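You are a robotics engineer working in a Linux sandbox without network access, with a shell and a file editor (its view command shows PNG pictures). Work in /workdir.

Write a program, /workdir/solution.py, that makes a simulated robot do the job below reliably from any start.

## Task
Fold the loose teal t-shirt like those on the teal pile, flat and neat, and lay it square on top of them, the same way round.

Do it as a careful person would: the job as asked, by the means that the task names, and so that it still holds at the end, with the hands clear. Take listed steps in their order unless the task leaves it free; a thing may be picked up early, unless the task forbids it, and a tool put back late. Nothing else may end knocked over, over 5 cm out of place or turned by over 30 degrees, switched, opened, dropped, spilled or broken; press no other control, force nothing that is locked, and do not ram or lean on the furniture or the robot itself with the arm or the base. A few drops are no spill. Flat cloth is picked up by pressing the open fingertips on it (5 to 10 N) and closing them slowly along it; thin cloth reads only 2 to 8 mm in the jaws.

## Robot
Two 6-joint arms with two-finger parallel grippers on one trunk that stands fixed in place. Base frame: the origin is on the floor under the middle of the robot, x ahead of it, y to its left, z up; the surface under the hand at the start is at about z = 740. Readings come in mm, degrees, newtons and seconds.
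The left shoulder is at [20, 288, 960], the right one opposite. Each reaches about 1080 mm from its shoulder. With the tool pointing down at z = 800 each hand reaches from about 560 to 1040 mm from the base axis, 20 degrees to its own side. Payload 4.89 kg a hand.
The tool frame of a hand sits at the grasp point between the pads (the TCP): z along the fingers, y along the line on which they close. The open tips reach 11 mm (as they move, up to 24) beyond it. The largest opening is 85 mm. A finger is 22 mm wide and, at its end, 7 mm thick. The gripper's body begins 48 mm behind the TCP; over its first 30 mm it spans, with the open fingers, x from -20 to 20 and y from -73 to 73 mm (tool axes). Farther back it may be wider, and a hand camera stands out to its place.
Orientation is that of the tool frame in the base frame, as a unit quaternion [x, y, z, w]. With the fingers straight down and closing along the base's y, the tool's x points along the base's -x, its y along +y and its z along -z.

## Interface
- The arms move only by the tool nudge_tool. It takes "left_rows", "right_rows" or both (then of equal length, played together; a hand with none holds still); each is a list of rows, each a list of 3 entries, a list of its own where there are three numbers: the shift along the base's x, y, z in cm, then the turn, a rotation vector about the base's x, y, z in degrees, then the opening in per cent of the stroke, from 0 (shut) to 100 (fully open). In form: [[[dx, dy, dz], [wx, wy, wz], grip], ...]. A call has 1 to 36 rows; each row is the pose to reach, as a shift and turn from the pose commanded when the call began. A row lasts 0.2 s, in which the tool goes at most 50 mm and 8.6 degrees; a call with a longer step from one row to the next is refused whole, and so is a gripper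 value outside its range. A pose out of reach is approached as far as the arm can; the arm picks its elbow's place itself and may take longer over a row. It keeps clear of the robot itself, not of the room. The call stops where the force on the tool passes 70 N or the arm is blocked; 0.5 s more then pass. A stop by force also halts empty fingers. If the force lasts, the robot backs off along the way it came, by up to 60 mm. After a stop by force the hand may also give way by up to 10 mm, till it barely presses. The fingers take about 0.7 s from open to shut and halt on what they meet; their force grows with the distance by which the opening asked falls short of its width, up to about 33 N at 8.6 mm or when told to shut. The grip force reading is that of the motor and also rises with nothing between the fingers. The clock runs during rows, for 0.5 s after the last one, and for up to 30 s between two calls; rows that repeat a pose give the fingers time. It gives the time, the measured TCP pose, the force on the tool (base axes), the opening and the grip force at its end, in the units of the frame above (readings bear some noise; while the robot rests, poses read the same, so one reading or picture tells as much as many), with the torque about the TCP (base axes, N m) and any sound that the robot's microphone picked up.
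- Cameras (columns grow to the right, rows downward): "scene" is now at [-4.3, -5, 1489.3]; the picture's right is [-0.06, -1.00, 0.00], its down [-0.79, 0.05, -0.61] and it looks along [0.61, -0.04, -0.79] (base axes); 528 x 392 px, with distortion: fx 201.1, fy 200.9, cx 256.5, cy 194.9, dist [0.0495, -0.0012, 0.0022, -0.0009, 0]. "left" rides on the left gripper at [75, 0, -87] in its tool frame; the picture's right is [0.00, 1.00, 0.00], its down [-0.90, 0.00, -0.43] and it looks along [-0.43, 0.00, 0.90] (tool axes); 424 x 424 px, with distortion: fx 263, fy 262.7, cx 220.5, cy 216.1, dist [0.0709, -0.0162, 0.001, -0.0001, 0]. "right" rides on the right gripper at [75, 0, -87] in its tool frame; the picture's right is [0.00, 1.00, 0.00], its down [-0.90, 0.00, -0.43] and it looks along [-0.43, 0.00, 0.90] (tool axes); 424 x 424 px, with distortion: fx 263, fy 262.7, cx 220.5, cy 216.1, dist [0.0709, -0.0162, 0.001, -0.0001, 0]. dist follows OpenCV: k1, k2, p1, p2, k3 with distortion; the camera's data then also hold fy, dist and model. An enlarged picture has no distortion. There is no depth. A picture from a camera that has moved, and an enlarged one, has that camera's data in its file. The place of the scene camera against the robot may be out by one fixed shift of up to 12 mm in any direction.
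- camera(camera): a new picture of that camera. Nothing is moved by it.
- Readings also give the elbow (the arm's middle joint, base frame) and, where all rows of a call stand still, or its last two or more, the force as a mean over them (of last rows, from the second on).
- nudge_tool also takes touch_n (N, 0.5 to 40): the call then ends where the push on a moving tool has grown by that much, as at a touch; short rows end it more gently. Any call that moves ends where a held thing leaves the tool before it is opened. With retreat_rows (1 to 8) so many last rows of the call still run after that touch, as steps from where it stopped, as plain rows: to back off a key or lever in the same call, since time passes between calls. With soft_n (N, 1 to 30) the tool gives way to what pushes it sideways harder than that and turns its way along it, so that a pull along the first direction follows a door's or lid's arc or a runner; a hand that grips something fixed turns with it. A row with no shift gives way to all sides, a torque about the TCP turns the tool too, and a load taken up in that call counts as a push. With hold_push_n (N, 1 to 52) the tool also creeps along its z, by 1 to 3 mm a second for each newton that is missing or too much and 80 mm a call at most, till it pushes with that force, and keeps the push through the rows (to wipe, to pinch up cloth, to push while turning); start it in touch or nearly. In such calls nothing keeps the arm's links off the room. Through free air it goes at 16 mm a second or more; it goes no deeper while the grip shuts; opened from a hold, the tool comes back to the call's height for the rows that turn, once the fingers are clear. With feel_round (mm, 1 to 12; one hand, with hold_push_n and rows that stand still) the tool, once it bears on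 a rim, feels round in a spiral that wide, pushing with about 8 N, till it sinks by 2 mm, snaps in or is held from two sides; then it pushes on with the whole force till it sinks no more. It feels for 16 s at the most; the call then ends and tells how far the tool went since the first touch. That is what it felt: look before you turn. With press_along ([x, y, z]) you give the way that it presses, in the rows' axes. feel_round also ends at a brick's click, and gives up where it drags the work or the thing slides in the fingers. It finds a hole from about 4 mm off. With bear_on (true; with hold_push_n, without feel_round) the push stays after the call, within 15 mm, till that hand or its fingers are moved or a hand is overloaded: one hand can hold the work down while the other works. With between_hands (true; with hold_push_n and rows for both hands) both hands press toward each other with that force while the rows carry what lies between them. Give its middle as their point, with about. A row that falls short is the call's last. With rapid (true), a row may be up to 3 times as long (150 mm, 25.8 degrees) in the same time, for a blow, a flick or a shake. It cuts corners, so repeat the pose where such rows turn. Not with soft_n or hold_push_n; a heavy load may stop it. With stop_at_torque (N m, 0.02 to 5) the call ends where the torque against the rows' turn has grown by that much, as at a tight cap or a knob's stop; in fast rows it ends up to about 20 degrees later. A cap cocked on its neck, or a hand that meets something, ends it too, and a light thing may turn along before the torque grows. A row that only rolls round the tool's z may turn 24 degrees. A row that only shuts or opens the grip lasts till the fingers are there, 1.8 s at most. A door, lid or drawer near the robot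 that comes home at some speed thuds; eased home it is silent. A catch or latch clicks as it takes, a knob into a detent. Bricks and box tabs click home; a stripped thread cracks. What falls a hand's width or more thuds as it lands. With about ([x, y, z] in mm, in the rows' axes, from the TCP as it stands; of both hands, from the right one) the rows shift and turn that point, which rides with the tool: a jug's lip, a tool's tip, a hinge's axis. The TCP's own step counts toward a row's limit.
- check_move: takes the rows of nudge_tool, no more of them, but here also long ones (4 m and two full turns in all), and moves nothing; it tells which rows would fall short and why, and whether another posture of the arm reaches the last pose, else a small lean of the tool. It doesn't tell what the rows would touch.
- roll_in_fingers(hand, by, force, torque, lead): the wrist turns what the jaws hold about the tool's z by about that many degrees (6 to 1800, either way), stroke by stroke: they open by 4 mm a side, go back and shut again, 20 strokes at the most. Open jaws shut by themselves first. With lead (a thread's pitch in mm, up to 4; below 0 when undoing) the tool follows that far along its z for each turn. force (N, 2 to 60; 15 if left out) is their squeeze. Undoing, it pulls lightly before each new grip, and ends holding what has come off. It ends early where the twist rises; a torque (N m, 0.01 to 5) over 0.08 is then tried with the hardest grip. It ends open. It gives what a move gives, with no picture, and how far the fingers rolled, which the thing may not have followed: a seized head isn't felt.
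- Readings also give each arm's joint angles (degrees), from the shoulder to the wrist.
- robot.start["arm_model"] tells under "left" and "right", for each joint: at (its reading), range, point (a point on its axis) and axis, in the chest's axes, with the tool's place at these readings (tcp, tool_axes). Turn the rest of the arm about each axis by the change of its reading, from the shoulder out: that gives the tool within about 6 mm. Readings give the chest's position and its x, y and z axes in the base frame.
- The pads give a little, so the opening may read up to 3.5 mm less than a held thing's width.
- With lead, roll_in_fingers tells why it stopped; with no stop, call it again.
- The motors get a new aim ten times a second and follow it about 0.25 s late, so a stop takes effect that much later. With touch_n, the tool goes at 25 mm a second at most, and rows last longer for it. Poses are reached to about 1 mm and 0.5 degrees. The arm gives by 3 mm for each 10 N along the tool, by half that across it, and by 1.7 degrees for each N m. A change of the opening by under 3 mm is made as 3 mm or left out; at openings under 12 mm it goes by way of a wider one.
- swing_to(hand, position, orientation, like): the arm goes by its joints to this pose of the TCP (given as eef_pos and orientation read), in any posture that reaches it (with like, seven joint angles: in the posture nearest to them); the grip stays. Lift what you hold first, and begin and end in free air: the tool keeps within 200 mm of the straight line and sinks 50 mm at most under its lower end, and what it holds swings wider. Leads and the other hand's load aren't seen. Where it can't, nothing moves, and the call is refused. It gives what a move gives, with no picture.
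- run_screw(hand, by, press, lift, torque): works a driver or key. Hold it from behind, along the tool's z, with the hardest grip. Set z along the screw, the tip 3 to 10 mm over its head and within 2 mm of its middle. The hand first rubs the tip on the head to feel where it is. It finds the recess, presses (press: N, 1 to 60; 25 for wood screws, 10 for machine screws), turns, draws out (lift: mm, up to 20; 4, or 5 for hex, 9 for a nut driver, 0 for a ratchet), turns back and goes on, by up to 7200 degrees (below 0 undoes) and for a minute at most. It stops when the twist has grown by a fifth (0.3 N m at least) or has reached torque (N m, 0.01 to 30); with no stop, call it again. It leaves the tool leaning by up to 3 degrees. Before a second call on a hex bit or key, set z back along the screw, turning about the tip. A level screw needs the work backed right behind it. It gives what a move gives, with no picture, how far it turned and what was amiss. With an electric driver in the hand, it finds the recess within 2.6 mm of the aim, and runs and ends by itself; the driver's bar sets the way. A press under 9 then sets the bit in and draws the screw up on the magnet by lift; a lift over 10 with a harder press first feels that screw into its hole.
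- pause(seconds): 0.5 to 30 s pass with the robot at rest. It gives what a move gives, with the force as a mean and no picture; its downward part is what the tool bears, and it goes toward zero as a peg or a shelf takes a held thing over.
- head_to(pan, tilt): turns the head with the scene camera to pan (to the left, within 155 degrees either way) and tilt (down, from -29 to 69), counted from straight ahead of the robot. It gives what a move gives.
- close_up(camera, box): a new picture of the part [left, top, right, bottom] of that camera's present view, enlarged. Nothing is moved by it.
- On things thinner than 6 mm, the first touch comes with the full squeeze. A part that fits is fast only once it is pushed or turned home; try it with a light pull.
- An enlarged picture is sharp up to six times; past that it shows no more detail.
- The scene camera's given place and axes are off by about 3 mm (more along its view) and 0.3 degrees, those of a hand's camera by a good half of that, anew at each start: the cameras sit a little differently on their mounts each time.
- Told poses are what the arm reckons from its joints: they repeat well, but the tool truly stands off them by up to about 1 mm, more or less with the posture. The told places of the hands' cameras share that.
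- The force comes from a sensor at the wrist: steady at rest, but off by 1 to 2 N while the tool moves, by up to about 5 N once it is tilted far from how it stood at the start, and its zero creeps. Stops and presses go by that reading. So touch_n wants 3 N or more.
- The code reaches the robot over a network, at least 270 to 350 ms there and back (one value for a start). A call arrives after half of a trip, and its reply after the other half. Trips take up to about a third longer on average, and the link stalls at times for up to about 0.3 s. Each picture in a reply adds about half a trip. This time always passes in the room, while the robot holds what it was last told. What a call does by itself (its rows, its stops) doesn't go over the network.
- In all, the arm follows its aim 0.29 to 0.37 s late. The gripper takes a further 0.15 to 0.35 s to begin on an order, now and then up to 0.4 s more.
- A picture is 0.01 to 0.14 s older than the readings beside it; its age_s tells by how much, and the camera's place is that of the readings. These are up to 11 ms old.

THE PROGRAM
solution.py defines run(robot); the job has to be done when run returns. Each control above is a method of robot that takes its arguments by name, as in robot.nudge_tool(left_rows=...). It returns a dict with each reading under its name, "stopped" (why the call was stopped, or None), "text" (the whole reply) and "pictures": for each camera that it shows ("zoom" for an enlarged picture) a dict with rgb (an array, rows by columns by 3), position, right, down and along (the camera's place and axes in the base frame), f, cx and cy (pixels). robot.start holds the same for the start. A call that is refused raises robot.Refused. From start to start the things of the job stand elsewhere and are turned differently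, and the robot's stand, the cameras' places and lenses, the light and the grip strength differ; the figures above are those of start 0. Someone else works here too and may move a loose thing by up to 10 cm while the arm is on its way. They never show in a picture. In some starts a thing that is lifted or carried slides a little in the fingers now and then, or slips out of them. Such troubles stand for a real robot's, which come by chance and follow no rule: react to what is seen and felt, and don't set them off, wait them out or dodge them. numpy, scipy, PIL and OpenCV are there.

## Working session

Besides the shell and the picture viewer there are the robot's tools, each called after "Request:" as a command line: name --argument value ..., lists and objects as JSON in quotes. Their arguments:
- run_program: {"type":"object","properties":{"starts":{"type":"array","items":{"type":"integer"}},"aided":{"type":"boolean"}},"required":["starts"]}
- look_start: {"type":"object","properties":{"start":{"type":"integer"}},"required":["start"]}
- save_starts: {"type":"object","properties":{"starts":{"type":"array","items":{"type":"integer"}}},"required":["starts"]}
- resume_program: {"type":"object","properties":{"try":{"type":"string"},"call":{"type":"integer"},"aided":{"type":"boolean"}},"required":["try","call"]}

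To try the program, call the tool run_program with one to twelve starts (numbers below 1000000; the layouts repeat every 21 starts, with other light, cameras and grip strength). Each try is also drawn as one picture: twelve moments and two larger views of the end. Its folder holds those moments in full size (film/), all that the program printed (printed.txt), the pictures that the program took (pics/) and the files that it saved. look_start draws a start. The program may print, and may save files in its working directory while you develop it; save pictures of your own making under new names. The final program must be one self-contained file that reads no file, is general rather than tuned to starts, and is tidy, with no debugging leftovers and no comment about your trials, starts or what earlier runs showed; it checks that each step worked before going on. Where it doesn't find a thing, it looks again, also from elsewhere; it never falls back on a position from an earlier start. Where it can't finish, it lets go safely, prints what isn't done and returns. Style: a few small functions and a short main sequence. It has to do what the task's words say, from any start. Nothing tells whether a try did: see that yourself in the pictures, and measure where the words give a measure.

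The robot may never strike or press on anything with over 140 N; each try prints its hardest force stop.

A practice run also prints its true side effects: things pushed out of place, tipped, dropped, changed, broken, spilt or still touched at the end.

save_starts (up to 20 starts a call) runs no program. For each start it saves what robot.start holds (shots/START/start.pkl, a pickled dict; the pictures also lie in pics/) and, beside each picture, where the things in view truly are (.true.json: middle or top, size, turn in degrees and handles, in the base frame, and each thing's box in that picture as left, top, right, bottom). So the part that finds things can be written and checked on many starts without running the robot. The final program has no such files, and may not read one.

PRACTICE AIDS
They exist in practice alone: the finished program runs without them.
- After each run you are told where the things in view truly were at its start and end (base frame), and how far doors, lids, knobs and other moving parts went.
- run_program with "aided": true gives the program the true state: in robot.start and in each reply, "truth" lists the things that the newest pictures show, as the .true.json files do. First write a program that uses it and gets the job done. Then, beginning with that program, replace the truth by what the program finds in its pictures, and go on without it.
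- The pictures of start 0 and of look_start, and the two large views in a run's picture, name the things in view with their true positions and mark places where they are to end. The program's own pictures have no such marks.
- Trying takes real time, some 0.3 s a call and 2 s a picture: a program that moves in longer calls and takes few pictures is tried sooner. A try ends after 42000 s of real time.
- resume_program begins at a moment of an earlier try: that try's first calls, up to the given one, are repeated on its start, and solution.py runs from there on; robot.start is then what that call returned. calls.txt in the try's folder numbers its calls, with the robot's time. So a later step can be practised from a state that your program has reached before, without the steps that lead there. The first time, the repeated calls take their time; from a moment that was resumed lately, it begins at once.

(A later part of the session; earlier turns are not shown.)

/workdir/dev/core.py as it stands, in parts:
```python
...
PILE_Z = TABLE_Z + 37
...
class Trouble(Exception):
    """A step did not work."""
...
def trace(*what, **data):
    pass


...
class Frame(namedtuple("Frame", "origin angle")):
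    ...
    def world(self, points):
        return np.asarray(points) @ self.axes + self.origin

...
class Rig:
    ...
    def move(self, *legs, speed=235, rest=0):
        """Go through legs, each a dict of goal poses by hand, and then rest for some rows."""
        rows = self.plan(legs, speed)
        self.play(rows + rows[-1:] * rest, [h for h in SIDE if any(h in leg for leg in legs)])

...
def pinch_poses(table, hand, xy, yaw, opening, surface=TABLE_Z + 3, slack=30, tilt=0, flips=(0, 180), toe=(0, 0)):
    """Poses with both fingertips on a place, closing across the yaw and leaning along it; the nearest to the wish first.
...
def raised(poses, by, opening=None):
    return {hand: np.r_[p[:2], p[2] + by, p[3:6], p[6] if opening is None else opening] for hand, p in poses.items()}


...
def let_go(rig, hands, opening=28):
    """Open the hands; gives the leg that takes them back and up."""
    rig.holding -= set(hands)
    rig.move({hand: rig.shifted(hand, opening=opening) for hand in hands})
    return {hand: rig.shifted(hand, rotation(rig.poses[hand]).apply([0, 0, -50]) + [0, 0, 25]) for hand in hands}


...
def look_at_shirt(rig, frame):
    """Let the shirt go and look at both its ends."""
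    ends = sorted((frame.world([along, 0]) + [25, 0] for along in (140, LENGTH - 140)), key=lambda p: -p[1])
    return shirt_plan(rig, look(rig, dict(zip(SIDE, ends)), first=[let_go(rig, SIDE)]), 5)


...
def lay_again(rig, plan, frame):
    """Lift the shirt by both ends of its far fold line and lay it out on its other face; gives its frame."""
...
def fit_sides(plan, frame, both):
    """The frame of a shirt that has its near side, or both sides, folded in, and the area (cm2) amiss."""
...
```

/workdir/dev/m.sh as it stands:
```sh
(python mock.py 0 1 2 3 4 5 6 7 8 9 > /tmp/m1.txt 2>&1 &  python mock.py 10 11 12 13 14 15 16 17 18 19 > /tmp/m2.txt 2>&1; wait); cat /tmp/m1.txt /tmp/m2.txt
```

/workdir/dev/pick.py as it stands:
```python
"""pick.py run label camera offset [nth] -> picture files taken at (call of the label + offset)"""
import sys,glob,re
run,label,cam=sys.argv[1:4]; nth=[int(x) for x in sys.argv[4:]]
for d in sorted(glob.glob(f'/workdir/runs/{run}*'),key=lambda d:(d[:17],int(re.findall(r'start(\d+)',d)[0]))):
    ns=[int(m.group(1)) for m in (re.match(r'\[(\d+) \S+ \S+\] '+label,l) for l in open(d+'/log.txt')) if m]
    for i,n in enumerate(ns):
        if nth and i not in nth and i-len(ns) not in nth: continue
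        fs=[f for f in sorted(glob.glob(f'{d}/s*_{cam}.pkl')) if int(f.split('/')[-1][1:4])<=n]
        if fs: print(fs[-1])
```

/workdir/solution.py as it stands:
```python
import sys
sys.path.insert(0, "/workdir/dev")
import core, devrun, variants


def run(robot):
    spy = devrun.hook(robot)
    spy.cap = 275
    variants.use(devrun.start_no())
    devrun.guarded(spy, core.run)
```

```bash
cd /workdir/dev; cat > variants.py <<'E'
import core
from core import *
V={0:"after_diagonal",2:"after_diagonal",4:"after_diagonal",6:"after_lay",19:"relay",18:"relay"}
ORIG={n:getattr(core,n) for n in ("check_stack","hold_diagonally","lay_out")}
def pat(rig,along,z):
    legs=[]
    for i,across in enumerate((87,52,-52,-87)):
        poses=pinch_poses(rig.table,"right",rig.pile.world([along,across]),rig.pile.angle,70,PILE_Z+z)
        if not len(poses): continue
        p={"right":poses[0]}
        if not i: rig.move(raised(p,70),p,rest=2); legs+=[raised(p,45)]
        else: legs+=[raised(p,45),p,p,raised(p,45)]
    rig.move(*legs,speed=170)
    core.trace("pat",along,z,shoot=["scene"],rig=rig,truth=True)
def use(n):
    drill=V.get(n%21,"")
    for k,f in ORIG.items(): setattr(core,k,f)
    done=[]
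    def once(name,after):
        def g(rig,*a):
            r=ORIG[name](rig,*a)
            if not done: done.append(1); r=after(rig,r) or r
            return r
        setattr(core,name,g)
    def fail(rig,r=None): raise core.Trouble("drill")
    def check(rig):
        try: ORIG["check_stack"](rig)
        except core.Trouble as t: core.trace("CHECK",t)
        if not drill:
            pat(rig,-158,13 if n%2 else 17); pat(rig,-133,13 if n%2 else 17)
            try: ORIG["check_stack"](rig)
            except core.Trouble as t: core.trace("CHECK",t)
    core.check_stack=check
    def relay(rig,frame):
        plan=look_at_shirt(rig,frame); frame,_=fit_sides(plan,frame,both=False)
        return lay_again(rig,plan,frame)
    if drill=="after_diagonal": once("hold_diagonally",fail)
    if drill=="after_lay": once("lay_out",lambda rig,r:(rig.move(core.let_go(rig,core.SIDE)),fail(rig)))
    if drill=="relay": once("lay_out",relay)
E
sed -i 's/spy.cap = 275/spy.cap = 335/' ../solution.py; cp core.py core_v14.py; sed -n 1,200p mock.py | head -120
```

```text
"""kinematic mock with crude synthetic pictures; the scene is chosen by the calling function"""
import inspect as insp, sys, os, pickle, json, numpy as np, cv2
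import core, devrun
from core import *
TAB={0:(185,450),1:(380,270),2:(280,565),3:(290,520),4:(232,462),5:(236,472),6:(195,515),7:(228,420),8:(470,475),9:(485,360),10:(335,305),11:(183,382),12:(232,412),13:(425,522),14:(432,225),15:(230,530),16:(432,503),17:(280,160),18:(230,612),19:(280,573)}
def pile_of(s):
    if s==14: return Frame(np.array([788.,-701]),-13.5)
    x=[x for x in json.load(open(f'/workdir/shots/{s}/pics/000_scene.true.json'))['things'] if 'folded' in x['name']][0]
    return Frame(np.array(x['centre'][:2]),x['yaw']+90)
def table_of(s): n,l=TAB[s]; return Table(n,n+722,l-1210,l)
def why(h,P,table):
    reached,middles,radii=arm_shape(h,P); x,y,z=np.moveaxis(middles,-1,0); out=[]
    over=(x+radii>table.near)&(radii>22)&(radii<60)
    if not reached.all(): out.append('reach'+str(P[~reached][0].round().astype(int).tolist()))
    g=least_gap(middles[:,:12],radii[:12],middles[:,32:],radii[32:]).min()
    if g<=25: out.append(f'self{g:.0f}')
    if (over&(z-radii<TABLE_Z+18)).any(): out.append('table')
    toy=over&(y+radii>table.left+110)&(z-radii<np.where(x>table.near+380,1060,810))
    if toy.any(): out.append(f'toy y{(y+radii)[toy].max()-table.left:.0f} x{x[toy].max()-table.near:.0f} z{(z-radii)[toy].min():.0f}')
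    if (y-radii<table.right+7).any(): out.append(f'wall{(y-radii).min()-table.right:.0f}')
    if (x+radii>table.far-10).any(): out.append(f'far{table.far-(x+radii).max():.0f}')
    if ((np.hypot(x+30,y)<radii+110)|((x-radii<205)&(z-radii<790))).any(): out.append('body')
    return '('+','.join(out)+')'
class Mock:
    class Refused(Exception): pass
    def __init__(m,s,face):
        m.start=pickle.load(open(f'/workdir/shots/{s}/start.pkl','rb')); m.r={k:v for k,v in m.start.items() if k!='pictures'}
        m.pile=pile_of(s); m.face=face; m.hem=('left','right')[face]; m.r['stopped']=None; m.gap=(999,''); m.table=table_of(s); m.bad=set(); m.strip=m.stacked=False; m.n=0; m.slip=eval(os.environ.get('SLIP','(0,0)')); m.empty=None; m.r['text']='clock'
        t=json.load(open(f'/workdir/shots/{s}/pics/000_scene.true.json'))['things'][0]; m.centre=np.array(t['centre'][:2]); m.h1=np.array(t['own_corners'][0][:2])
        m.heap=np.array(json.load(open(f'/workdir/shots/{s}/pics/000_scene.true.json'))['things'][0]['corners'])[:,:2]
    def head_to(m,**k): m.r['clock']+=2; return dict(m.r)
    def pause(m,seconds): m.r['clock']+=seconds+.8; return dict(m.r)
    def nudge_tool(m,**k):
        for h in SIDE:
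            rows=k.get(h+'_rows')
            if not rows: continue
            assert len(rows)<=36
            P=np.array([[0,0,0]]+[r[0] for r in rows])*10; R=Rotation.from_rotvec([[0,0,0]]+[r[1] for r in rows],degrees=True)
            f=3 if k.get('rapid') else 1
            assert np.linalg.norm(np.diff(P,axis=0),axis=1).max()<=50*f and np.degrees((R[1:]*R[:-1].inv()).magnitude()).max()<=8.6*f,'row too long'
            if k.get('touch_n')==3.5: P*=.5
            m.r[h+'_eef_pos']=list(m.r[h+'_eef_pos']+P[-1]); m.r[h+'_orientation']=list((R[-1]*Rotation.from_quat(m.r[h+'_orientation'])).as_quat())
            m.r[h+'_gripper_width']=round(max(4.2,rows[-1][2]*.85),1); n=len(rows)
        m.r['clock']+=n*.2+.9
        st={f.function:f.frame.f_locals for f in insp.stack(0)}; who=[f for f in st if f not in('nudge_tool','call','play','send','feel','<genexpr>','move','look','pinch','pinch_places','shut','let_go')][0]
        B={h:np.array([r.get(h,st['send']['self'].poses[h]) for r in st['send']['rows']]) for h in SIDE}
        g=least_gap(*arm_shape('left',B['left'])[1:],*arm_shape('right',B['right'])[1:]).min(); m.gap=min(m.gap,(round(g),who))
        for h in SIDE:
            if h+'_rows' in k and not allowed(h,B[h],m.table._replace(far=m.table.far+5,right=m.table.right-5)).all(): m.bad.add(h[0]+':'+who+why(h,B[h],m.table))
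        m.strip|=who=='turn_over'
        m.strip&=who!='take_lowest'
        m.stacked=(m.stacked or who=='check_stack') and who!='take_lowest'
        m.n+=1; m.r['stopped']=None
        if m.n==m.slip[0]:
            if m.slip[1] not in st['send']['self'].holding: raise SystemError('nothing held')
            m.r[m.slip[1]+'_gripper_width']=.3; m.r['stopped']=f'({m.slip[1]} hand): the held thing left the tool'; print('slip in',who,end=' ')
        if who=='slide_pile' and 'move' in st and st['move']['speed']==110:
            L=st['slide_pile']; m.pile=Frame(m.pile.origin+L['shift']*m.pile.axes[L['axis']],m.pile.angle); print('push',L['axis'],round(L['shift']),end=' ')
        return dict(m.r)
    def camera(m,camera):
        m.r['clock']+=.7
        p=dict(m.start['pictures'][camera])
        if camera!='scene':
            R=Rotation.from_quat(m.r[camera+'_orientation']); p['position']=m.r[camera+'_eef_pos']+R.apply([75,0,-87])
            p['right'],p['down'],p['along']=R.apply([[0,1,0],[-.902,0,-.432],[-.432,0,.902]])
        else:
            a=np.radians(36); p['right'],p['down'],p['along']=np.array([[0,-1,0],[-np.sin(a),0,-np.cos(a)],[np.cos(a),0,-np.sin(a)]])
        im=np.zeros_like(p['rgb']); im[:]=(120,88,60)
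        def poly(P,z=None,c=(35,75,80)):
            P=np.array(P,float)
            if z is not None: P=np.c_[P,np.full(len(P),z)]
            P=np.vstack([np.linspace(a,b,30) for a,b in zip(P,np.roll(P,-1,0))]); P=P[(P-p['position'])@p['along']>30]
            if len(P)>2: cv2.fillPoly(im,[np.int32(np.stack(project(p,P),-1))],c)
        def packet(fr,z):
            poly(fr.world(FOLDED),z); poly(fr.world(box(-85,30,185)),z,(220,215,190)); poly(fr.world(box(-50,20,150)),z,(200,100,40))
        packet(m.pile,PILE_Z)
        st={f.function:f.frame.f_locals for f in insp.stack()}
        pos={h:np.array(m.r[h+'_eef_pos']) for h in SIDE}
        if 'take_lowest' in st:
            t=pos[st['take_lowest']['holder']]
            for a in range(0,180,20):
                u=np.r_[unit(a),0]*70; poly([t,t+u-[0,0,600],t-[0,0,700],t-u-[0,0,600]])
        elif 'hem_hand_of' in st:
            a,b=pos[m.hem],pos[OTHER[m.hem]]
            poly([a+(b-a)*f-[0,0,d] for f,d in [(0,0),(.3,190),(.33,400),(.75,320),(.9,190),(1,0)]])
        elif 'take_shoulder' in st:
            L=st['take_shoulder']; sd=L['side']; c=np.array([L['x']-15,L['y']-190*sd]); f=Frame(Frame(c,138*sd).world(-CUFF*[1,-sd]),138*sd); poly(f.world(OUTLINE),744)
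        elif 'take_hem' in st:
            L=st['take_hem']; poly(L['frame'].moved([5,4]).world(L['outline']),745)
        elif 'look_at_shirt' in st and m.strip:
            poly(st['look_at_shirt']['frame'].world(np.clip(OUTLINE,[0,-131],[999,131])),745)
        elif 'look_at_shirt' in st:
            f=st['look_at_shirt']['frame']; far=np.sign(f.axes[1,0])
            poly(f.world(np.c_[OUTLINE[:,0],far*np.maximum(OUTLINE[:,1],-128)]),745)
            if m.face: poly(f.world(box(150,220,150)),745,(200,100,40))
            m.face^=camera=='right'
        elif 'look_at_packet' in st: poly(st['look_at_packet']['fold'].world(box(0,345,270)),750)
        elif 'look_at_pile' in st or 'check_stack' in st or 'pile_has_moved' in st or m.stacked: pass
        else:
            poly(m.centre+np.array([unit(a)*105 for a in range(0,360,20)]),748); u=m.h1-m.centre; poly([m.h1,m.centre+u[::-1]*[.4,-.4],m.centre-u[::-1]*[.4,-.4]],748)
        p['rgb']=im
        return {'pictures':{camera:p}}
    def extra(m,st,poly,packet): return False
if __name__=='__main__':
    for k in ('HOLD_SPAN','HOLD_DEPTH','ARCH'):
        if k in os.environ: setattr(core,k,eval(os.environ[k]))
    for s in (map(int,sys.argv[1:]) if sys.argv[1:] else range(20)):
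        for face in eval(os.environ.get('FACES','[0]')):
            os.environ.get('V') and __import__('variants').use(s); out=f'/tmp/mock/{s}_{face}'; os.makedirs(out,exist_ok=True); m=Mock(s,face)
            spy=devrun.hook(m,out,quiet=True); print(s,face,end=' '); devrun.guarded(spy,core.run); print(round(spy.clock),m.gap,*[b for b in m.bad if '()' not in b])
```

```bash
cd /workdir/dev; FACES=[0,1] sh m.sh | uniq | cut -c1-200 | head -50; V=1 python mock.py 0 6 19 14 17 1 | cut -c1-220
```

```text
0 0 162 (33, 'turn_over') l:look_at_pile(toy y216 x383 z890) l:bring_pile_near(toy y182 x384 z859) l:turn_over(toy y182 x384 z859) r:turn_over(body)
0 1 184 (23, 'fold_in_half') r:look_at_pile(body)
1 0 push 1 255 push 0 -75 push 0 75 push 1 -255 218 (22, 'fold_in_half')
1 1 push 1 255 push 0 -75 push 0 75 push 1 -255 241 (26, 'turn_over')
2 0 161 (35, 'turn_over') l:lay_away(toy y116 x441 z986)
2 1 181 (27, 'fold_in_half') l:look_at_shirt(body) r:lay_on_pile(body) r:turn_over(body)
3 0 161 (27, 'turn_over') l:look_at_shirt(body) l:hang_by_side(body)
3 1 184 (35, 'turn_over') r:turn_over(body)
4 0 162 (27, 'turn_over') l:lay_away(toy y115 x432 z969) r:turn_over(body)
4 1 185 (34, 'bring_pile_near') r:turn_over(body) l:lay_away(toy y113 x485 z972)
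5 0 push 1 150 push 1 -150 192 (26, 'bring_pile_near') r:turn_over(body)
5 1 push 1 150 push 1 -150 214 (21, 'fold_in_half') l:fold_in_half(body) l:turn_over(body)
6 0 162 (22, 'check_stack') r:check_stack(body) r:look_at_pile(body) r:turn_over(body)
6 1 184 (22, 'check_stack') r:check_stack(body) l:fold_in_half(body)
7 0 162 (34, 'turn_over') l:lay_away(toy y114 x399 z994) r:turn_over(body)
7 1 183 (26, 'bring_pile_near') r:turn_over(body)
8 0 push 1 165 push 1 -165 190 (26, 'fold_in_half')
8 1 push 1 165 push 1 -165 216 (23, 'turn_over')
9 0 push 1 150 push 0 -165 push 0 165 push 1 -150 217 (30, 'fold_in_half') l:lay_away(toy y113 x441 z896)
9 1 push 1 150 push 0 -165 push 0 165 push 1 -150 239 (14, 'lay_on_pile')
10 0 push 1 255 push 1 -255 193 (24, 'turn_over')
10 1 push 1 255 push 1 -255 217 (27, 'turn_over')
11 0 push 1 90 push 1 -90 190 (26, 'turn_over') r:turn_over(body)
11 1 push 1 90 push 1 -90 212 (21, 'fold_in_half') l:turn_over(body) l:fold_in_half(body) l:lay_on_pile(reach[596, -81, 1161, -27, -18, -153, 0])
12 0 163 (34, 'turn_over') l:lay_away(toy y113 x422 z994) r:turn_over(body)
12 1 184 (24, 'fold_in_half') r:look_at_pile(body) l:hang_by_side(toy y114 x480 z1006) l:lay_away(toy y117 x480 z967)
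13 0 push 1 45 push 1 -45 189 (44, 'fold_in_half')
13 1 push 1 45 push 1 -45 213 (28, 'turn_over') r:turn_over(body)
14 0 push 1 330 push 0 -254 push 0 255 push 1 -330 225 (25, 'turn_over')
14 1 push 1 270 push 0 -300 push 0 300 push 1 -270 246 (29, 'turn_over')
15 0 push 1 30 push 1 -30 187 (27, 'turn_over') l:lay_away(toy y111 x388 z1024) l:hang_by_side(body)
15 1 push 1 30 push 1 -30 209 (28, 'bring_pile_near') r:turn_over(body)
16 0 push 1 90 push 1 -90 189 (27, 'fold_in_half')
16 1 push 1 90 push 1 -90 211 (26, 'lay_on_pile')
17 0 push 1 225 push 1 -225 196 (23, 'take_tip') r:look_at_shirt(body) l:turn_over(body) l:lay_away(toy y122 x431 z958)
17 1 push 1 225 push 1 -225 218 (23, 'take_tip') r:look_at_shirt(body) l:turn_over(body) l:fold_in_half(body)
18 0 160 (28, 'turn_over')
18 1 183 (30, 'turn_over') r:look_at_pile(body) r:turn_over(body)
19 0 160 (28, 'turn_over')
19 1 183 (33, 'bring_pile_near') r:look_at_pile(body) r:turn_over(body)
0 0 Trouble: drill
208 (33, 'turn_over') l:bring_pile_near(toy y182 x384 z859) l:turn_over(toy y182 x384 z859) r:turn_over(body) l:look_at_pile(toy y216 x383 z890)
6 0 Trouble: drill
252 (22, 'check_stack') r:look_at_pile(body) r:turn_over(body) r:check_stack(body)
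19 0 205 (28, 'turn_over')
14 0 push 1 330 push 0 -254 push 0 255 push 1 -330 250 (25, 'turn_over')
17 0 push 1 225 push 1 -225 221 (23, 'take_tip') l:lay_away(toy y122 x431 z958) l:turn_over(body) r:look_at_shirt(body)
1 0 push 1 255 push 0 -75 push 0 75 push 1 -255 243 (22, 'fold_in_half')
```

Request:
run_program --starts '[287,290,274,288,289,293,273,275,277,279,292,291]' --aided true

```text
start 287: the program ran to its end; ended at 292 s after 98 calls; force stops 0; side effects: none; picture: runs/014_start287/film.png
truly, at the start (base frame, mm): loose teal t-shirt middle [716.0, -364.0, 781.0], its own corners (two of the hem, then the upper outer ends) [[588.0, -303.0, 742.0], [719.0, -346.0, 741.0], [621.0, -429.0, 743.0], [658.0, -277.0, 741.0]], the middle of its top edge [854.0, -392.0, 749.0], 13% lying open; folded teal t-shirt middle [787.0, -702.0, 769.0], turned -103.0 degrees
truly, at the end (base frame, mm): loose teal t-shirt middle [757.0, -706.0, 792.0], its own corners (two of the hem, then the upper outer ends) [[878.0, -721.0, 781.0], [822.0, -799.0, 788.0], [818.0, -760.0, 784.0], [850.0, -741.0, 788.0]], the middle of its top edge [944.0, -756.0, 781.0], 31% lying open; white piano key middle [562.0, 400.0, 746.0], turned -89.0 degrees; white piano key middle [562.0, 450.0, 746.0], turned -89.0 degrees; white piano key middle [562.0, 500.0, 746.0], turned -88.0 degrees; folded teal t-shirt middle [778.0, -701.0, 769.0], turned -104.0 degrees; white piano key middle [562.0, 550.0, 746.0], turned -91.0 degrees

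start 290: the program ran to its end; ended at 253 s after 88 calls; force stops 0; side effects: none; picture: runs/014_start290/film.png
truly, at the start (base frame, mm): loose teal t-shirt middle [602.0, -390.0, 781.0], its own corners (two of the hem, then the upper outer ends) [[476.0, -324.0, 742.0], [605.0, -372.0, 741.0], [504.0, -451.0, 743.0], [547.0, -301.0, 741.0]], the middle of its top edge [739.0, -424.0, 749.0], 13% lying open; folded teal t-shirt middle [532.0, -759.0, 769.0], turned -78.0 degrees; folded teal t-shirt middle [544.0, -746.0, 749.0], turned -80.0 degrees; grey key cover middle [565.0, 300.0, 747.0], turned 0.0 degrees
truly, at the end (base frame, mm): loose teal t-shirt middle [494.0, -758.0, 792.0], its own corners (two of the hem, then the upper outer ends) [[578.0, -685.0, 794.0], [604.0, -786.0, 788.0], [608.0, -775.0, 787.0], [605.0, -713.0, 800.0]], the middle of its top edge [688.0, -712.0, 781.0], 29% lying open; white piano key middle [412.0, 400.0, 746.0], turned -89.0 degrees; white piano key middle [412.0, 350.0, 746.0], turned -89.0 degrees; white piano key middle [412.0, 450.0, 746.0], turned -88.0 degrees; white piano key middle [412.0, 500.0, 746.0], turned -91.0 degrees; grey key cover middle [565.0, 300.0, 747.0], turned 0.0 degrees; white piano key middle [412.0, 550.0, 746.0], turned -91.0 degrees; folded teal t-shirt middle [526.0, -755.0, 769.0], turned -77.0 degrees; red piano case middle [581.0, 532.0, 766.0], turned -90.0 degrees

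start 274: the program ran to its end; ended at 272 s after 97 calls; force stops 0; side effects: none; picture: runs/014_start274/film.png
truly, at the start (base frame, mm): loose teal t-shirt middle [648.0, -296.0, 781.0], its own corners (two of the hem, then the upper outer ends) [[511.0, -254.0, 742.0], [648.0, -277.0, 741.0], [563.0, -374.0, 743.0], [577.0, -218.0, 741.0]], the middle of its top edge [788.0, -303.0, 749.0], 13% lying open; folded teal t-shirt middle [649.0, -605.0, 769.0], turned -99.0 degrees; folded teal t-shirt middle [665.0, -604.0, 749.0], turned -101.0 degrees
truly, at the end (base frame, mm): loose teal t-shirt middle [638.0, -599.0, 792.0], its own corners (two of the hem, then the upper outer ends) [[783.0, -554.0, 793.0], [748.0, -665.0, 799.0], [694.0, -685.0, 795.0], [719.0, -609.0, 784.0]], the middle of its top edge [815.0, -628.0, 781.0], 28% lying open; white piano key middle [512.0, 450.0, 746.0], turned -89.0 degrees; white piano key middle [512.0, 500.0, 746.0], turned -89.0 degrees; folded teal t-shirt middle [643.0, -604.0, 769.0], turned -98.0 degrees; white piano key middle [512.0, 550.0, 746.0], turned -88.0 degrees

start 288: the program ran to its end; ended at 245 s after 88 calls; force stops 0; side effects: none; picture: runs/014_start288/film.png
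truly, at the start (base frame, mm): loose teal t-shirt middle [583.0, -49.0, 781.0], its own corners (two of the hem, then the upper outer ends) [[443.0, -19.0, 742.0], [581.0, -30.0, 741.0], [505.0, -134.0, 743.0], [506.0, 23.0, 741.0]], the middle of its top edge [723.0, -43.0, 749.0], 13% lying open; folded teal t-shirt middle [601.0, -364.0, 769.0], turned -102.0 degrees; folded teal t-shirt middle [616.0, -360.0, 749.0], turned -105.0 degrees
truly, at the end (base frame, mm): loose teal t-shirt middle [586.0, -361.0, 791.0], its own corners (two of the hem, then the upper outer ends) [[713.0, -370.0, 803.0], [684.0, -423.0, 797.0], [645.0, -429.0, 788.0], [700.0, -368.0, 800.0]], the middle of its top edge [760.0, -402.0, 781.0], 29% lying open; folded teal t-shirt middle [601.0, -362.0, 769.0], turned -100.0 degrees

start 289: the program ran to its end; ended at 244 s after 87 calls; force stops 0; side effects: none; picture: runs/014_start289/film.png
truly, at the start (base frame, mm): loose teal t-shirt middle [758.0, 23.0, 781.0], its own corners (two of the hem, then the upper outer ends) [[616.0, 39.0, 742.0], [755.0, 41.0, 741.0], [690.0, -69.0, 743.0], [674.0, 87.0, 741.0]], the middle of its top edge [897.0, 43.0, 749.0], 13% lying open; folded teal t-shirt middle [706.0, -456.0, 769.0], turned -76.0 degrees; folded teal t-shirt middle [718.0, -445.0, 749.0], turned -78.0 degrees; grey key cover middle [715.0, 650.0, 747.0], turned 0.0 degrees
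truly, at the end (base frame, mm): loose teal t-shirt middle [680.0, -468.0, 793.0], its own corners (two of the hem, then the upper outer ends) [[807.0, -410.0, 792.0], [785.0, -494.0, 793.0], [776.0, -511.0, 798.0], [785.0, -475.0, 803.0]], the middle of its top edge [863.0, -426.0, 781.0], 29% lying open; folded teal t-shirt middle [700.0, -451.0, 769.0], turned -77.0 degrees

start 293: the program ran to its end; ended at 210 s after 77 calls; force stops 0; side effects: none; picture: runs/014_start293/film.png
truly, at the start (base frame, mm): loose teal t-shirt middle [628.0, 133.0, 781.0], its own corners (two of the hem, then the upper outer ends) [[518.0, 224.0, 742.0], [635.0, 150.0, 741.0], [520.0, 93.0, 743.0], [593.0, 232.0, 741.0]], the middle of its top edge [755.0, 72.0, 749.0], 13% lying open; folded teal t-shirt middle [582.0, -285.0, 769.0], turned -85.0 degrees; folded teal t-shirt middle [597.0, -275.0, 749.0], turned -87.0 degrees
truly, at the end (base frame, mm): loose teal t-shirt middle [567.0, -287.0, 791.0], its own corners (two of the hem, then the upper outer ends) [[683.0, -230.0, 798.0], [658.0, -328.0, 787.0], [669.0, -334.0, 797.0], [677.0, -274.0, 803.0]], the middle of its top edge [757.0, -274.0, 781.0], 30% lying open; folded teal t-shirt middle [582.0, -285.0, 769.0], turned -85.0 degrees

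start 273: the program ran to its end; ended at 336 s after 132 calls; force stops 0; side effects: gig tee is still touched; picture: runs/014_start273/film.png
truly, at the start (base frame, mm): loose teal t-shirt middle [519.0, -47.0, 781.0], its own corners (two of the hem, then the upper outer ends) [[406.0, 40.0, 742.0], [526.0, -30.0, 741.0], [412.0, -90.0, 743.0], [481.0, 51.0, 741.0]], the middle of its top edge [648.0, -103.0, 749.0], 13% lying open; folded teal t-shirt middle [542.0, -496.0, 769.0], turned -72.0 degrees; folded teal t-shirt middle [553.0, -488.0, 749.0], turned -75.0 degrees
truly, at the end (base frame, mm): loose teal t-shirt middle [674.0, 86.0, 745.0], its own corners (two of the hem, then the upper outer ends) [[428.0, -222.0, 751.0], [859.0, -311.0, 746.0], [716.0, 186.0, 741.0], [398.0, 292.0, 742.0]], the middle of its top edge [747.0, 392.0, 742.0], 82% lying open; folded teal t-shirt middle [553.0, -488.0, 749.0], turned -75.0 degrees; folded teal t-shirt middle [542.0, -496.0, 769.0], turned -72.0 degrees
Trouble: drill
Trouble: the shirt would not lie flat
FAILED SystemError('time cap')

start 275: the program ran to its end; ended at 288 s after 116 calls; force stops 0; side effects: none; picture: runs/014_start275/film.png
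truly, at the start (base frame, mm): loose teal t-shirt middle [586.0, 104.0, 781.0], its own corners (two of the hem, then the upper outer ends) [[445.0, 125.0, 742.0], [583.0, 122.0, 741.0], [514.0, 14.0, 743.0], [505.0, 171.0, 741.0]], the middle of its top edge [726.0, 118.0, 749.0], 13% lying open; folded teal t-shirt middle [541.0, -251.0, 769.0], turned -94.0 degrees; folded teal t-shirt middle [558.0, -254.0, 749.0], turned -97.0 degrees
truly, at the end (base frame, mm): loose teal t-shirt middle [529.0, -256.0, 791.0], its own corners (two of the hem, then the upper outer ends) [[667.0, -259.0, 788.0], [627.0, -328.0, 799.0], [597.0, -364.0, 789.0], [614.0, -318.0, 801.0]], the middle of its top edge [717.0, -258.0, 781.0], 28% lying open; folded teal t-shirt middle [541.0, -251.0, 769.0], turned -94.0 degrees
Trouble: drill
Trouble: the shirt could not be spread out

start 277: the program ran to its end; ended at 336 s after 144 calls; force stops 0; side effects: none; picture: runs/014_start277/film.png
truly, at the start (base frame, mm): loose teal t-shirt middle [583.0, -109.0, 781.0], its own corners (two of the hem, then the upper outer ends) [[452.0, -52.0, 742.0], [585.0, -90.0, 741.0], [490.0, -177.0, 743.0], [522.0, -24.0, 741.0]], the middle of its top edge [722.0, -131.0, 749.0], 13% lying open; folded teal t-shirt middle [515.0, -434.0, 769.0], turned -68.0 degrees; folded teal t-shirt middle [525.0, -431.0, 749.0], turned -70.0 degrees
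truly, at the end (base frame, mm): loose teal t-shirt middle [489.0, 16.0, 759.0], its own corners (two of the hem, then the upper outer ends) [[701.0, 126.0, 742.0], [640.0, 142.0, 809.0], [519.0, 22.0, 741.0], [572.0, -165.0, 751.0]], the middle of its top edge [337.0, -206.0, 781.0], 31% lying open; folded teal t-shirt middle [515.0, -434.0, 769.0], turned -68.0 degrees; folded teal t-shirt middle [525.0, -431.0, 749.0], turned -70.0 degrees
Trouble: drill
Trouble: the shirt would not lie flat
Trouble: the shoulder could not be taken
FAILED SystemError('time cap')

start 279: the program ran to its end; ended at 336 s after 138 calls; force stops 0; side effects: gig tee is still touched; picture: runs/014_start279/film.png
truly, at the start (base frame, mm): loose teal t-shirt middle [507.0, 25.0, 781.0], its own corners (two of the hem, then the upper outer ends) [[367.0, 51.0, 742.0], [505.0, 43.0, 741.0], [431.0, -62.0, 743.0], [428.0, 95.0, 741.0]], the middle of its top edge [647.0, 34.0, 749.0], 13% lying open; folded teal t-shirt middle [424.0, -448.0, 769.0], turned -83.0 degrees; folded teal t-shirt middle [438.0, -435.0, 749.0], turned -86.0 degrees
truly, at the end (base frame, mm): loose teal t-shirt middle [457.0, 35.0, 749.0], its own corners (two of the hem, then the upper outer ends) [[511.0, 118.0, 742.0], [346.0, 432.0, 844.0], [771.0, 155.0, 741.0], [354.0, -280.0, 762.0]], the middle of its top edge [626.0, -191.0, 742.0], 66% lying open; white piano key middle [312.0, 700.0, 746.0], turned -89.0 degrees
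Trouble: drill
FAILED SystemError('time cap')

start 292: the program ran to its end; ended at 246 s after 85 calls; force stops 0; side effects: none; picture: runs/014_start292/film.png
truly, at the start (base frame, mm): loose teal t-shirt middle [574.0, -6.0, 781.0], its own corners (two of the hem, then the upper outer ends) [[450.0, 66.0, 742.0], [578.0, 12.0, 741.0], [473.0, -62.0, 743.0], [523.0, 86.0, 741.0]], the middle of its top edge [709.0, -44.0, 749.0], 13% lying open; folded teal t-shirt middle [545.0, -379.0, 769.0], turned -93.0 degrees; folded teal t-shirt middle [562.0, -380.0, 749.0], turned -96.0 degrees
truly, at the end (base frame, mm): loose teal t-shirt middle [535.0, -384.0, 793.0], its own corners (two of the hem, then the upper outer ends) [[666.0, -346.0, 795.0], [647.0, -471.0, 785.0], [615.0, -471.0, 792.0], [617.0, -373.0, 784.0]], the middle of its top edge [723.0, -383.0, 781.0], 28% lying open; folded teal t-shirt middle [545.0, -379.0, 769.0], turned -93.0 degrees

start 291: the program ran to its end; ended at 240 s after 85 calls; force stops 0; side effects: none; picture: runs/014_start291/film.png
truly, at the start (base frame, mm): loose teal t-shirt middle [557.0, 32.0, 781.0], its own corners (two of the hem, then the upper outer ends) [[424.0, 82.0, 742.0], [558.0, 51.0, 741.0], [468.0, -41.0, 743.0], [492.0, 114.0, 741.0]], the middle of its top edge [697.0, 17.0, 749.0], 13% lying open; folded teal t-shirt middle [489.0, -365.0, 769.0], turned -83.0 degrees
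truly, at the end (base frame, mm): loose teal t-shirt middle [483.0, -373.0, 792.0], its own corners (two of the hem, then the upper outer ends) [[621.0, -296.0, 786.0], [610.0, -423.0, 797.0], [539.0, -465.0, 793.0], [550.0, -353.0, 784.0]], the middle of its top edge [658.0, -346.0, 781.0], 29% lying open; folded teal t-shirt middle [489.0, -365.0, 769.0], turned -83.0 degrees
```

```bash
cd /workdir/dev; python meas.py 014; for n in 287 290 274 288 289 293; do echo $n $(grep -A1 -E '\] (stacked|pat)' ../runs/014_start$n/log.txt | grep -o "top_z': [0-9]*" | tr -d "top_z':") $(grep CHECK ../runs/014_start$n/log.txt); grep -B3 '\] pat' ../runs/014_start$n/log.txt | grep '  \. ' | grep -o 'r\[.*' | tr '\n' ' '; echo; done
```

```text
start274 along -181.0 190.0 across -138.0 158.0 size [370. 296.] [(-134, 139), (-134, 141), (-136, 149), (-137, 158)] [([12.0, 0.0], 5.4)]
    corners [[-171, -123, 791], [167, -114, 792], [144, 150, 787], [-159, 137, 805]] own [[131, 66, 794], [113, -48, 799], [60, -74, 795], [76, 4, 784], [174, -2, 781]] top 818.0
start275 along -183.0 187.0 across -145.0 141.0 size [370. 286.] [(-133, 136), (-136, 130), (-143, 135), (-137, 139)] [([20.0, 10.0], 1.0)]
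    corners [[-181, -123, 804], [168, -125, 793], [169, 137, 779], [-168, 125, 799]] own [[126, 1, 788], [91, -71, 799], [64, -109, 789], [77, -62, 801], [176, 5, 781]] top 816.0
start287 along -198.0 189.0 across -162.0 144.0 size [387. 307.] [(-146, 130), (-157, 132), (-157, 138), (-153, 144)] [([20.0, -6.0], 3.4)]
    corners [[-194, -136, 797], [160, -150, 789], [157, 145, 774], [-164, 130, 792]] own [[101, 6, 781], [66, -84, 788], [53, -48, 784], [79, -20, 788], [174, -12, 781]] top 819.0
start288 along -184.0 179.0 across -149.0 147.0 size [363. 296.] [(-133, 129), (-139, 136), (-146, 146), (-148, 147)] [([11.0, -7.0], -3.3)]
    corners [[-182, -126, 802], [155, -144, 789], [150, 143, 780], [-165, 131, 803]] own [[111, 10, 803], [91, -45, 797], [54, -58, 789], [98, 11, 800], [163, -12, 781]] top 817.0
start289 along -194.0 177.0 across -147.0 140.0 size [371. 287.] [(-141, 132), (-145, 133), (-144, 135), (-146, 140)] [([6.0, -12.0], 0.9)]
    corners [[-170, 126, 808], [-191, -128, 799], [152, -144, 787], [151, 139, 779]] own [[114, 15, 793], [73, -62, 793], [60, -76, 798], [77, -44, 803], [165, -14, 781]] top 819.0
start290 along -202.0 185.0 across -134.0 144.0 size [388. 278.] [(-131, 133), (-130, 140), (-133, 143), (-134, 138)] [([12.0, 8.0], -2.6)]
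    corners [[-197, 128, 795], [-194, -126, 787], [159, -123, 795], [164, 129, 799]] own [[66, 56, 794], [69, -47, 788], [75, -37, 787], [86, 24, 800], [167, 6, 781]] top 824.0
start291 along -177.0 189.0 across -155.0 149.0 size [366. 304.] [(-138, 139), (-148, 140), (-153, 147), (-155, 148)] [([14.0, 2.0], 8.1)]
    corners [[-165, 123, 797], [-162, -135, 796], [164, -138, 801], [140, 144, 775]] own [[139, 52, 786], [113, -72, 797], [37, -105, 793], [62, 4, 784], [170, -2, 781]] top 817.0
start292 along -177.0 191.0 across -156.0 142.0 size [369. 298.] [(-131, 139), (-144, 142), (-149, 137), (-156, 135)] [([21.0, 5.0], 1.6)]
    corners [[-172, -113, 791], [162, -141, 787], [164, 102, 784], [-162, 131, 795]] own [[119, 39, 795], [107, -87, 785], [75, -88, 792], [72, 10, 784], [178, 5, 781]] top 823.0
start293 along -186.0 187.0 across -143.0 151.0 size [373. 294.] [(-135, 136), (-139, 137), (-140, 144), (-143, 151)] [([23.0, -3.0], -0.4)]
    corners [[-174, 128, 809], [-184, -132, 790], [167, -136, 787], [159, 150, 785]] own [[105, 46, 798], [72, -49, 787], [82, -56, 797], [96, 3, 803], [175, -4, 781]] top 817.0
287 819 819 819 819
r[479, -203, 806, 0, 0, -14] w69.2 F[0.0, 0.3, 1.5] r[438, -372, 850, 0, 0, -14] w69.2 F[-0.3, 0.0, -0.7] r[503, -208, 806, 0, 0, -14] w69.2 F[-0.3, 1.0, 1.3] r[462, -378, 850, 0, 0, -14] w69.2 F[0.3, 0.2, -0.3] 
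290 824 823 823 823
r[312, -489, 811, -12, -3, 14] w69.1 F[0.3, -0.9, 0.1] r[349, -659, 855, 0, 0, 14] w69.1 F[0.2, -0.9, -0.2] r[334, -483, 810, -6, -1, 13] w69.1 F[0.4, -0.9, 0.5] r[374, -653, 854, 0, 0, 14] w69.1 F[0.1, -1.2, -0.3] 
274 818 818 818 818
r[464, -235, 810, 0, 0, -7] w70.4 F[-0.3, 0.2, 2.3] r[442, -408, 854, 0, 0, -7] w70.4 F[-0.2, -0.3, -0.2] r[489, -238, 809, 0, 0, -8] w70.4 F[0.1, -0.4, 1.1] r[466, -412, 855, 0, 0, -7] w70.4 F[-0.2, -0.4, -0.3] 
288 817 817 817 817
r[467, -219, 809, 0, 0, -12] w69.6 F[0.3, 0.5, 1.2] r[431, -390, 854, 0, 0, -12] w69.6 F[-0.3, -0.1, 0.2] r[491, -224, 809, 0, 0, -12] w69.6 F[0.1, 0.2, 1.1] r[456, -395, 854, 0, 0, -12] w69.6 F[-0.2, 0.4, -0.1] 
289 819 819 819 819
r[506, -326, 805, 0, 0, 16] w70.5 F[-0.3, -0.3, 1.4] r[551, -494, 851, 0, 0, 15] w70.0 F[-0.6, 0.4, 0.0] r[530, -320, 805, 0, 0, 15] w70.0 F[-0.1, 0.4, 1.5] r[576, -487, 850, 0, 0, 15] w70.0 F[-0.4, -0.2, 0.0] 
293 817 817 817 817
r[418, -212, 806, 0, 0, 5] w70.5 F[0.3, 0.5, 1.4] r[432, -384, 850, 0, 0, 4] w70.5 F[0.4, 0.3, -0.5] r[444, -209, 806, 0, 0, 5] w70.5 F[0.2, 1.3, 2.1] r[456, -382, 849, 0, 0, 5] w70.5 F[0.4, 0.3, -0.2] 
```

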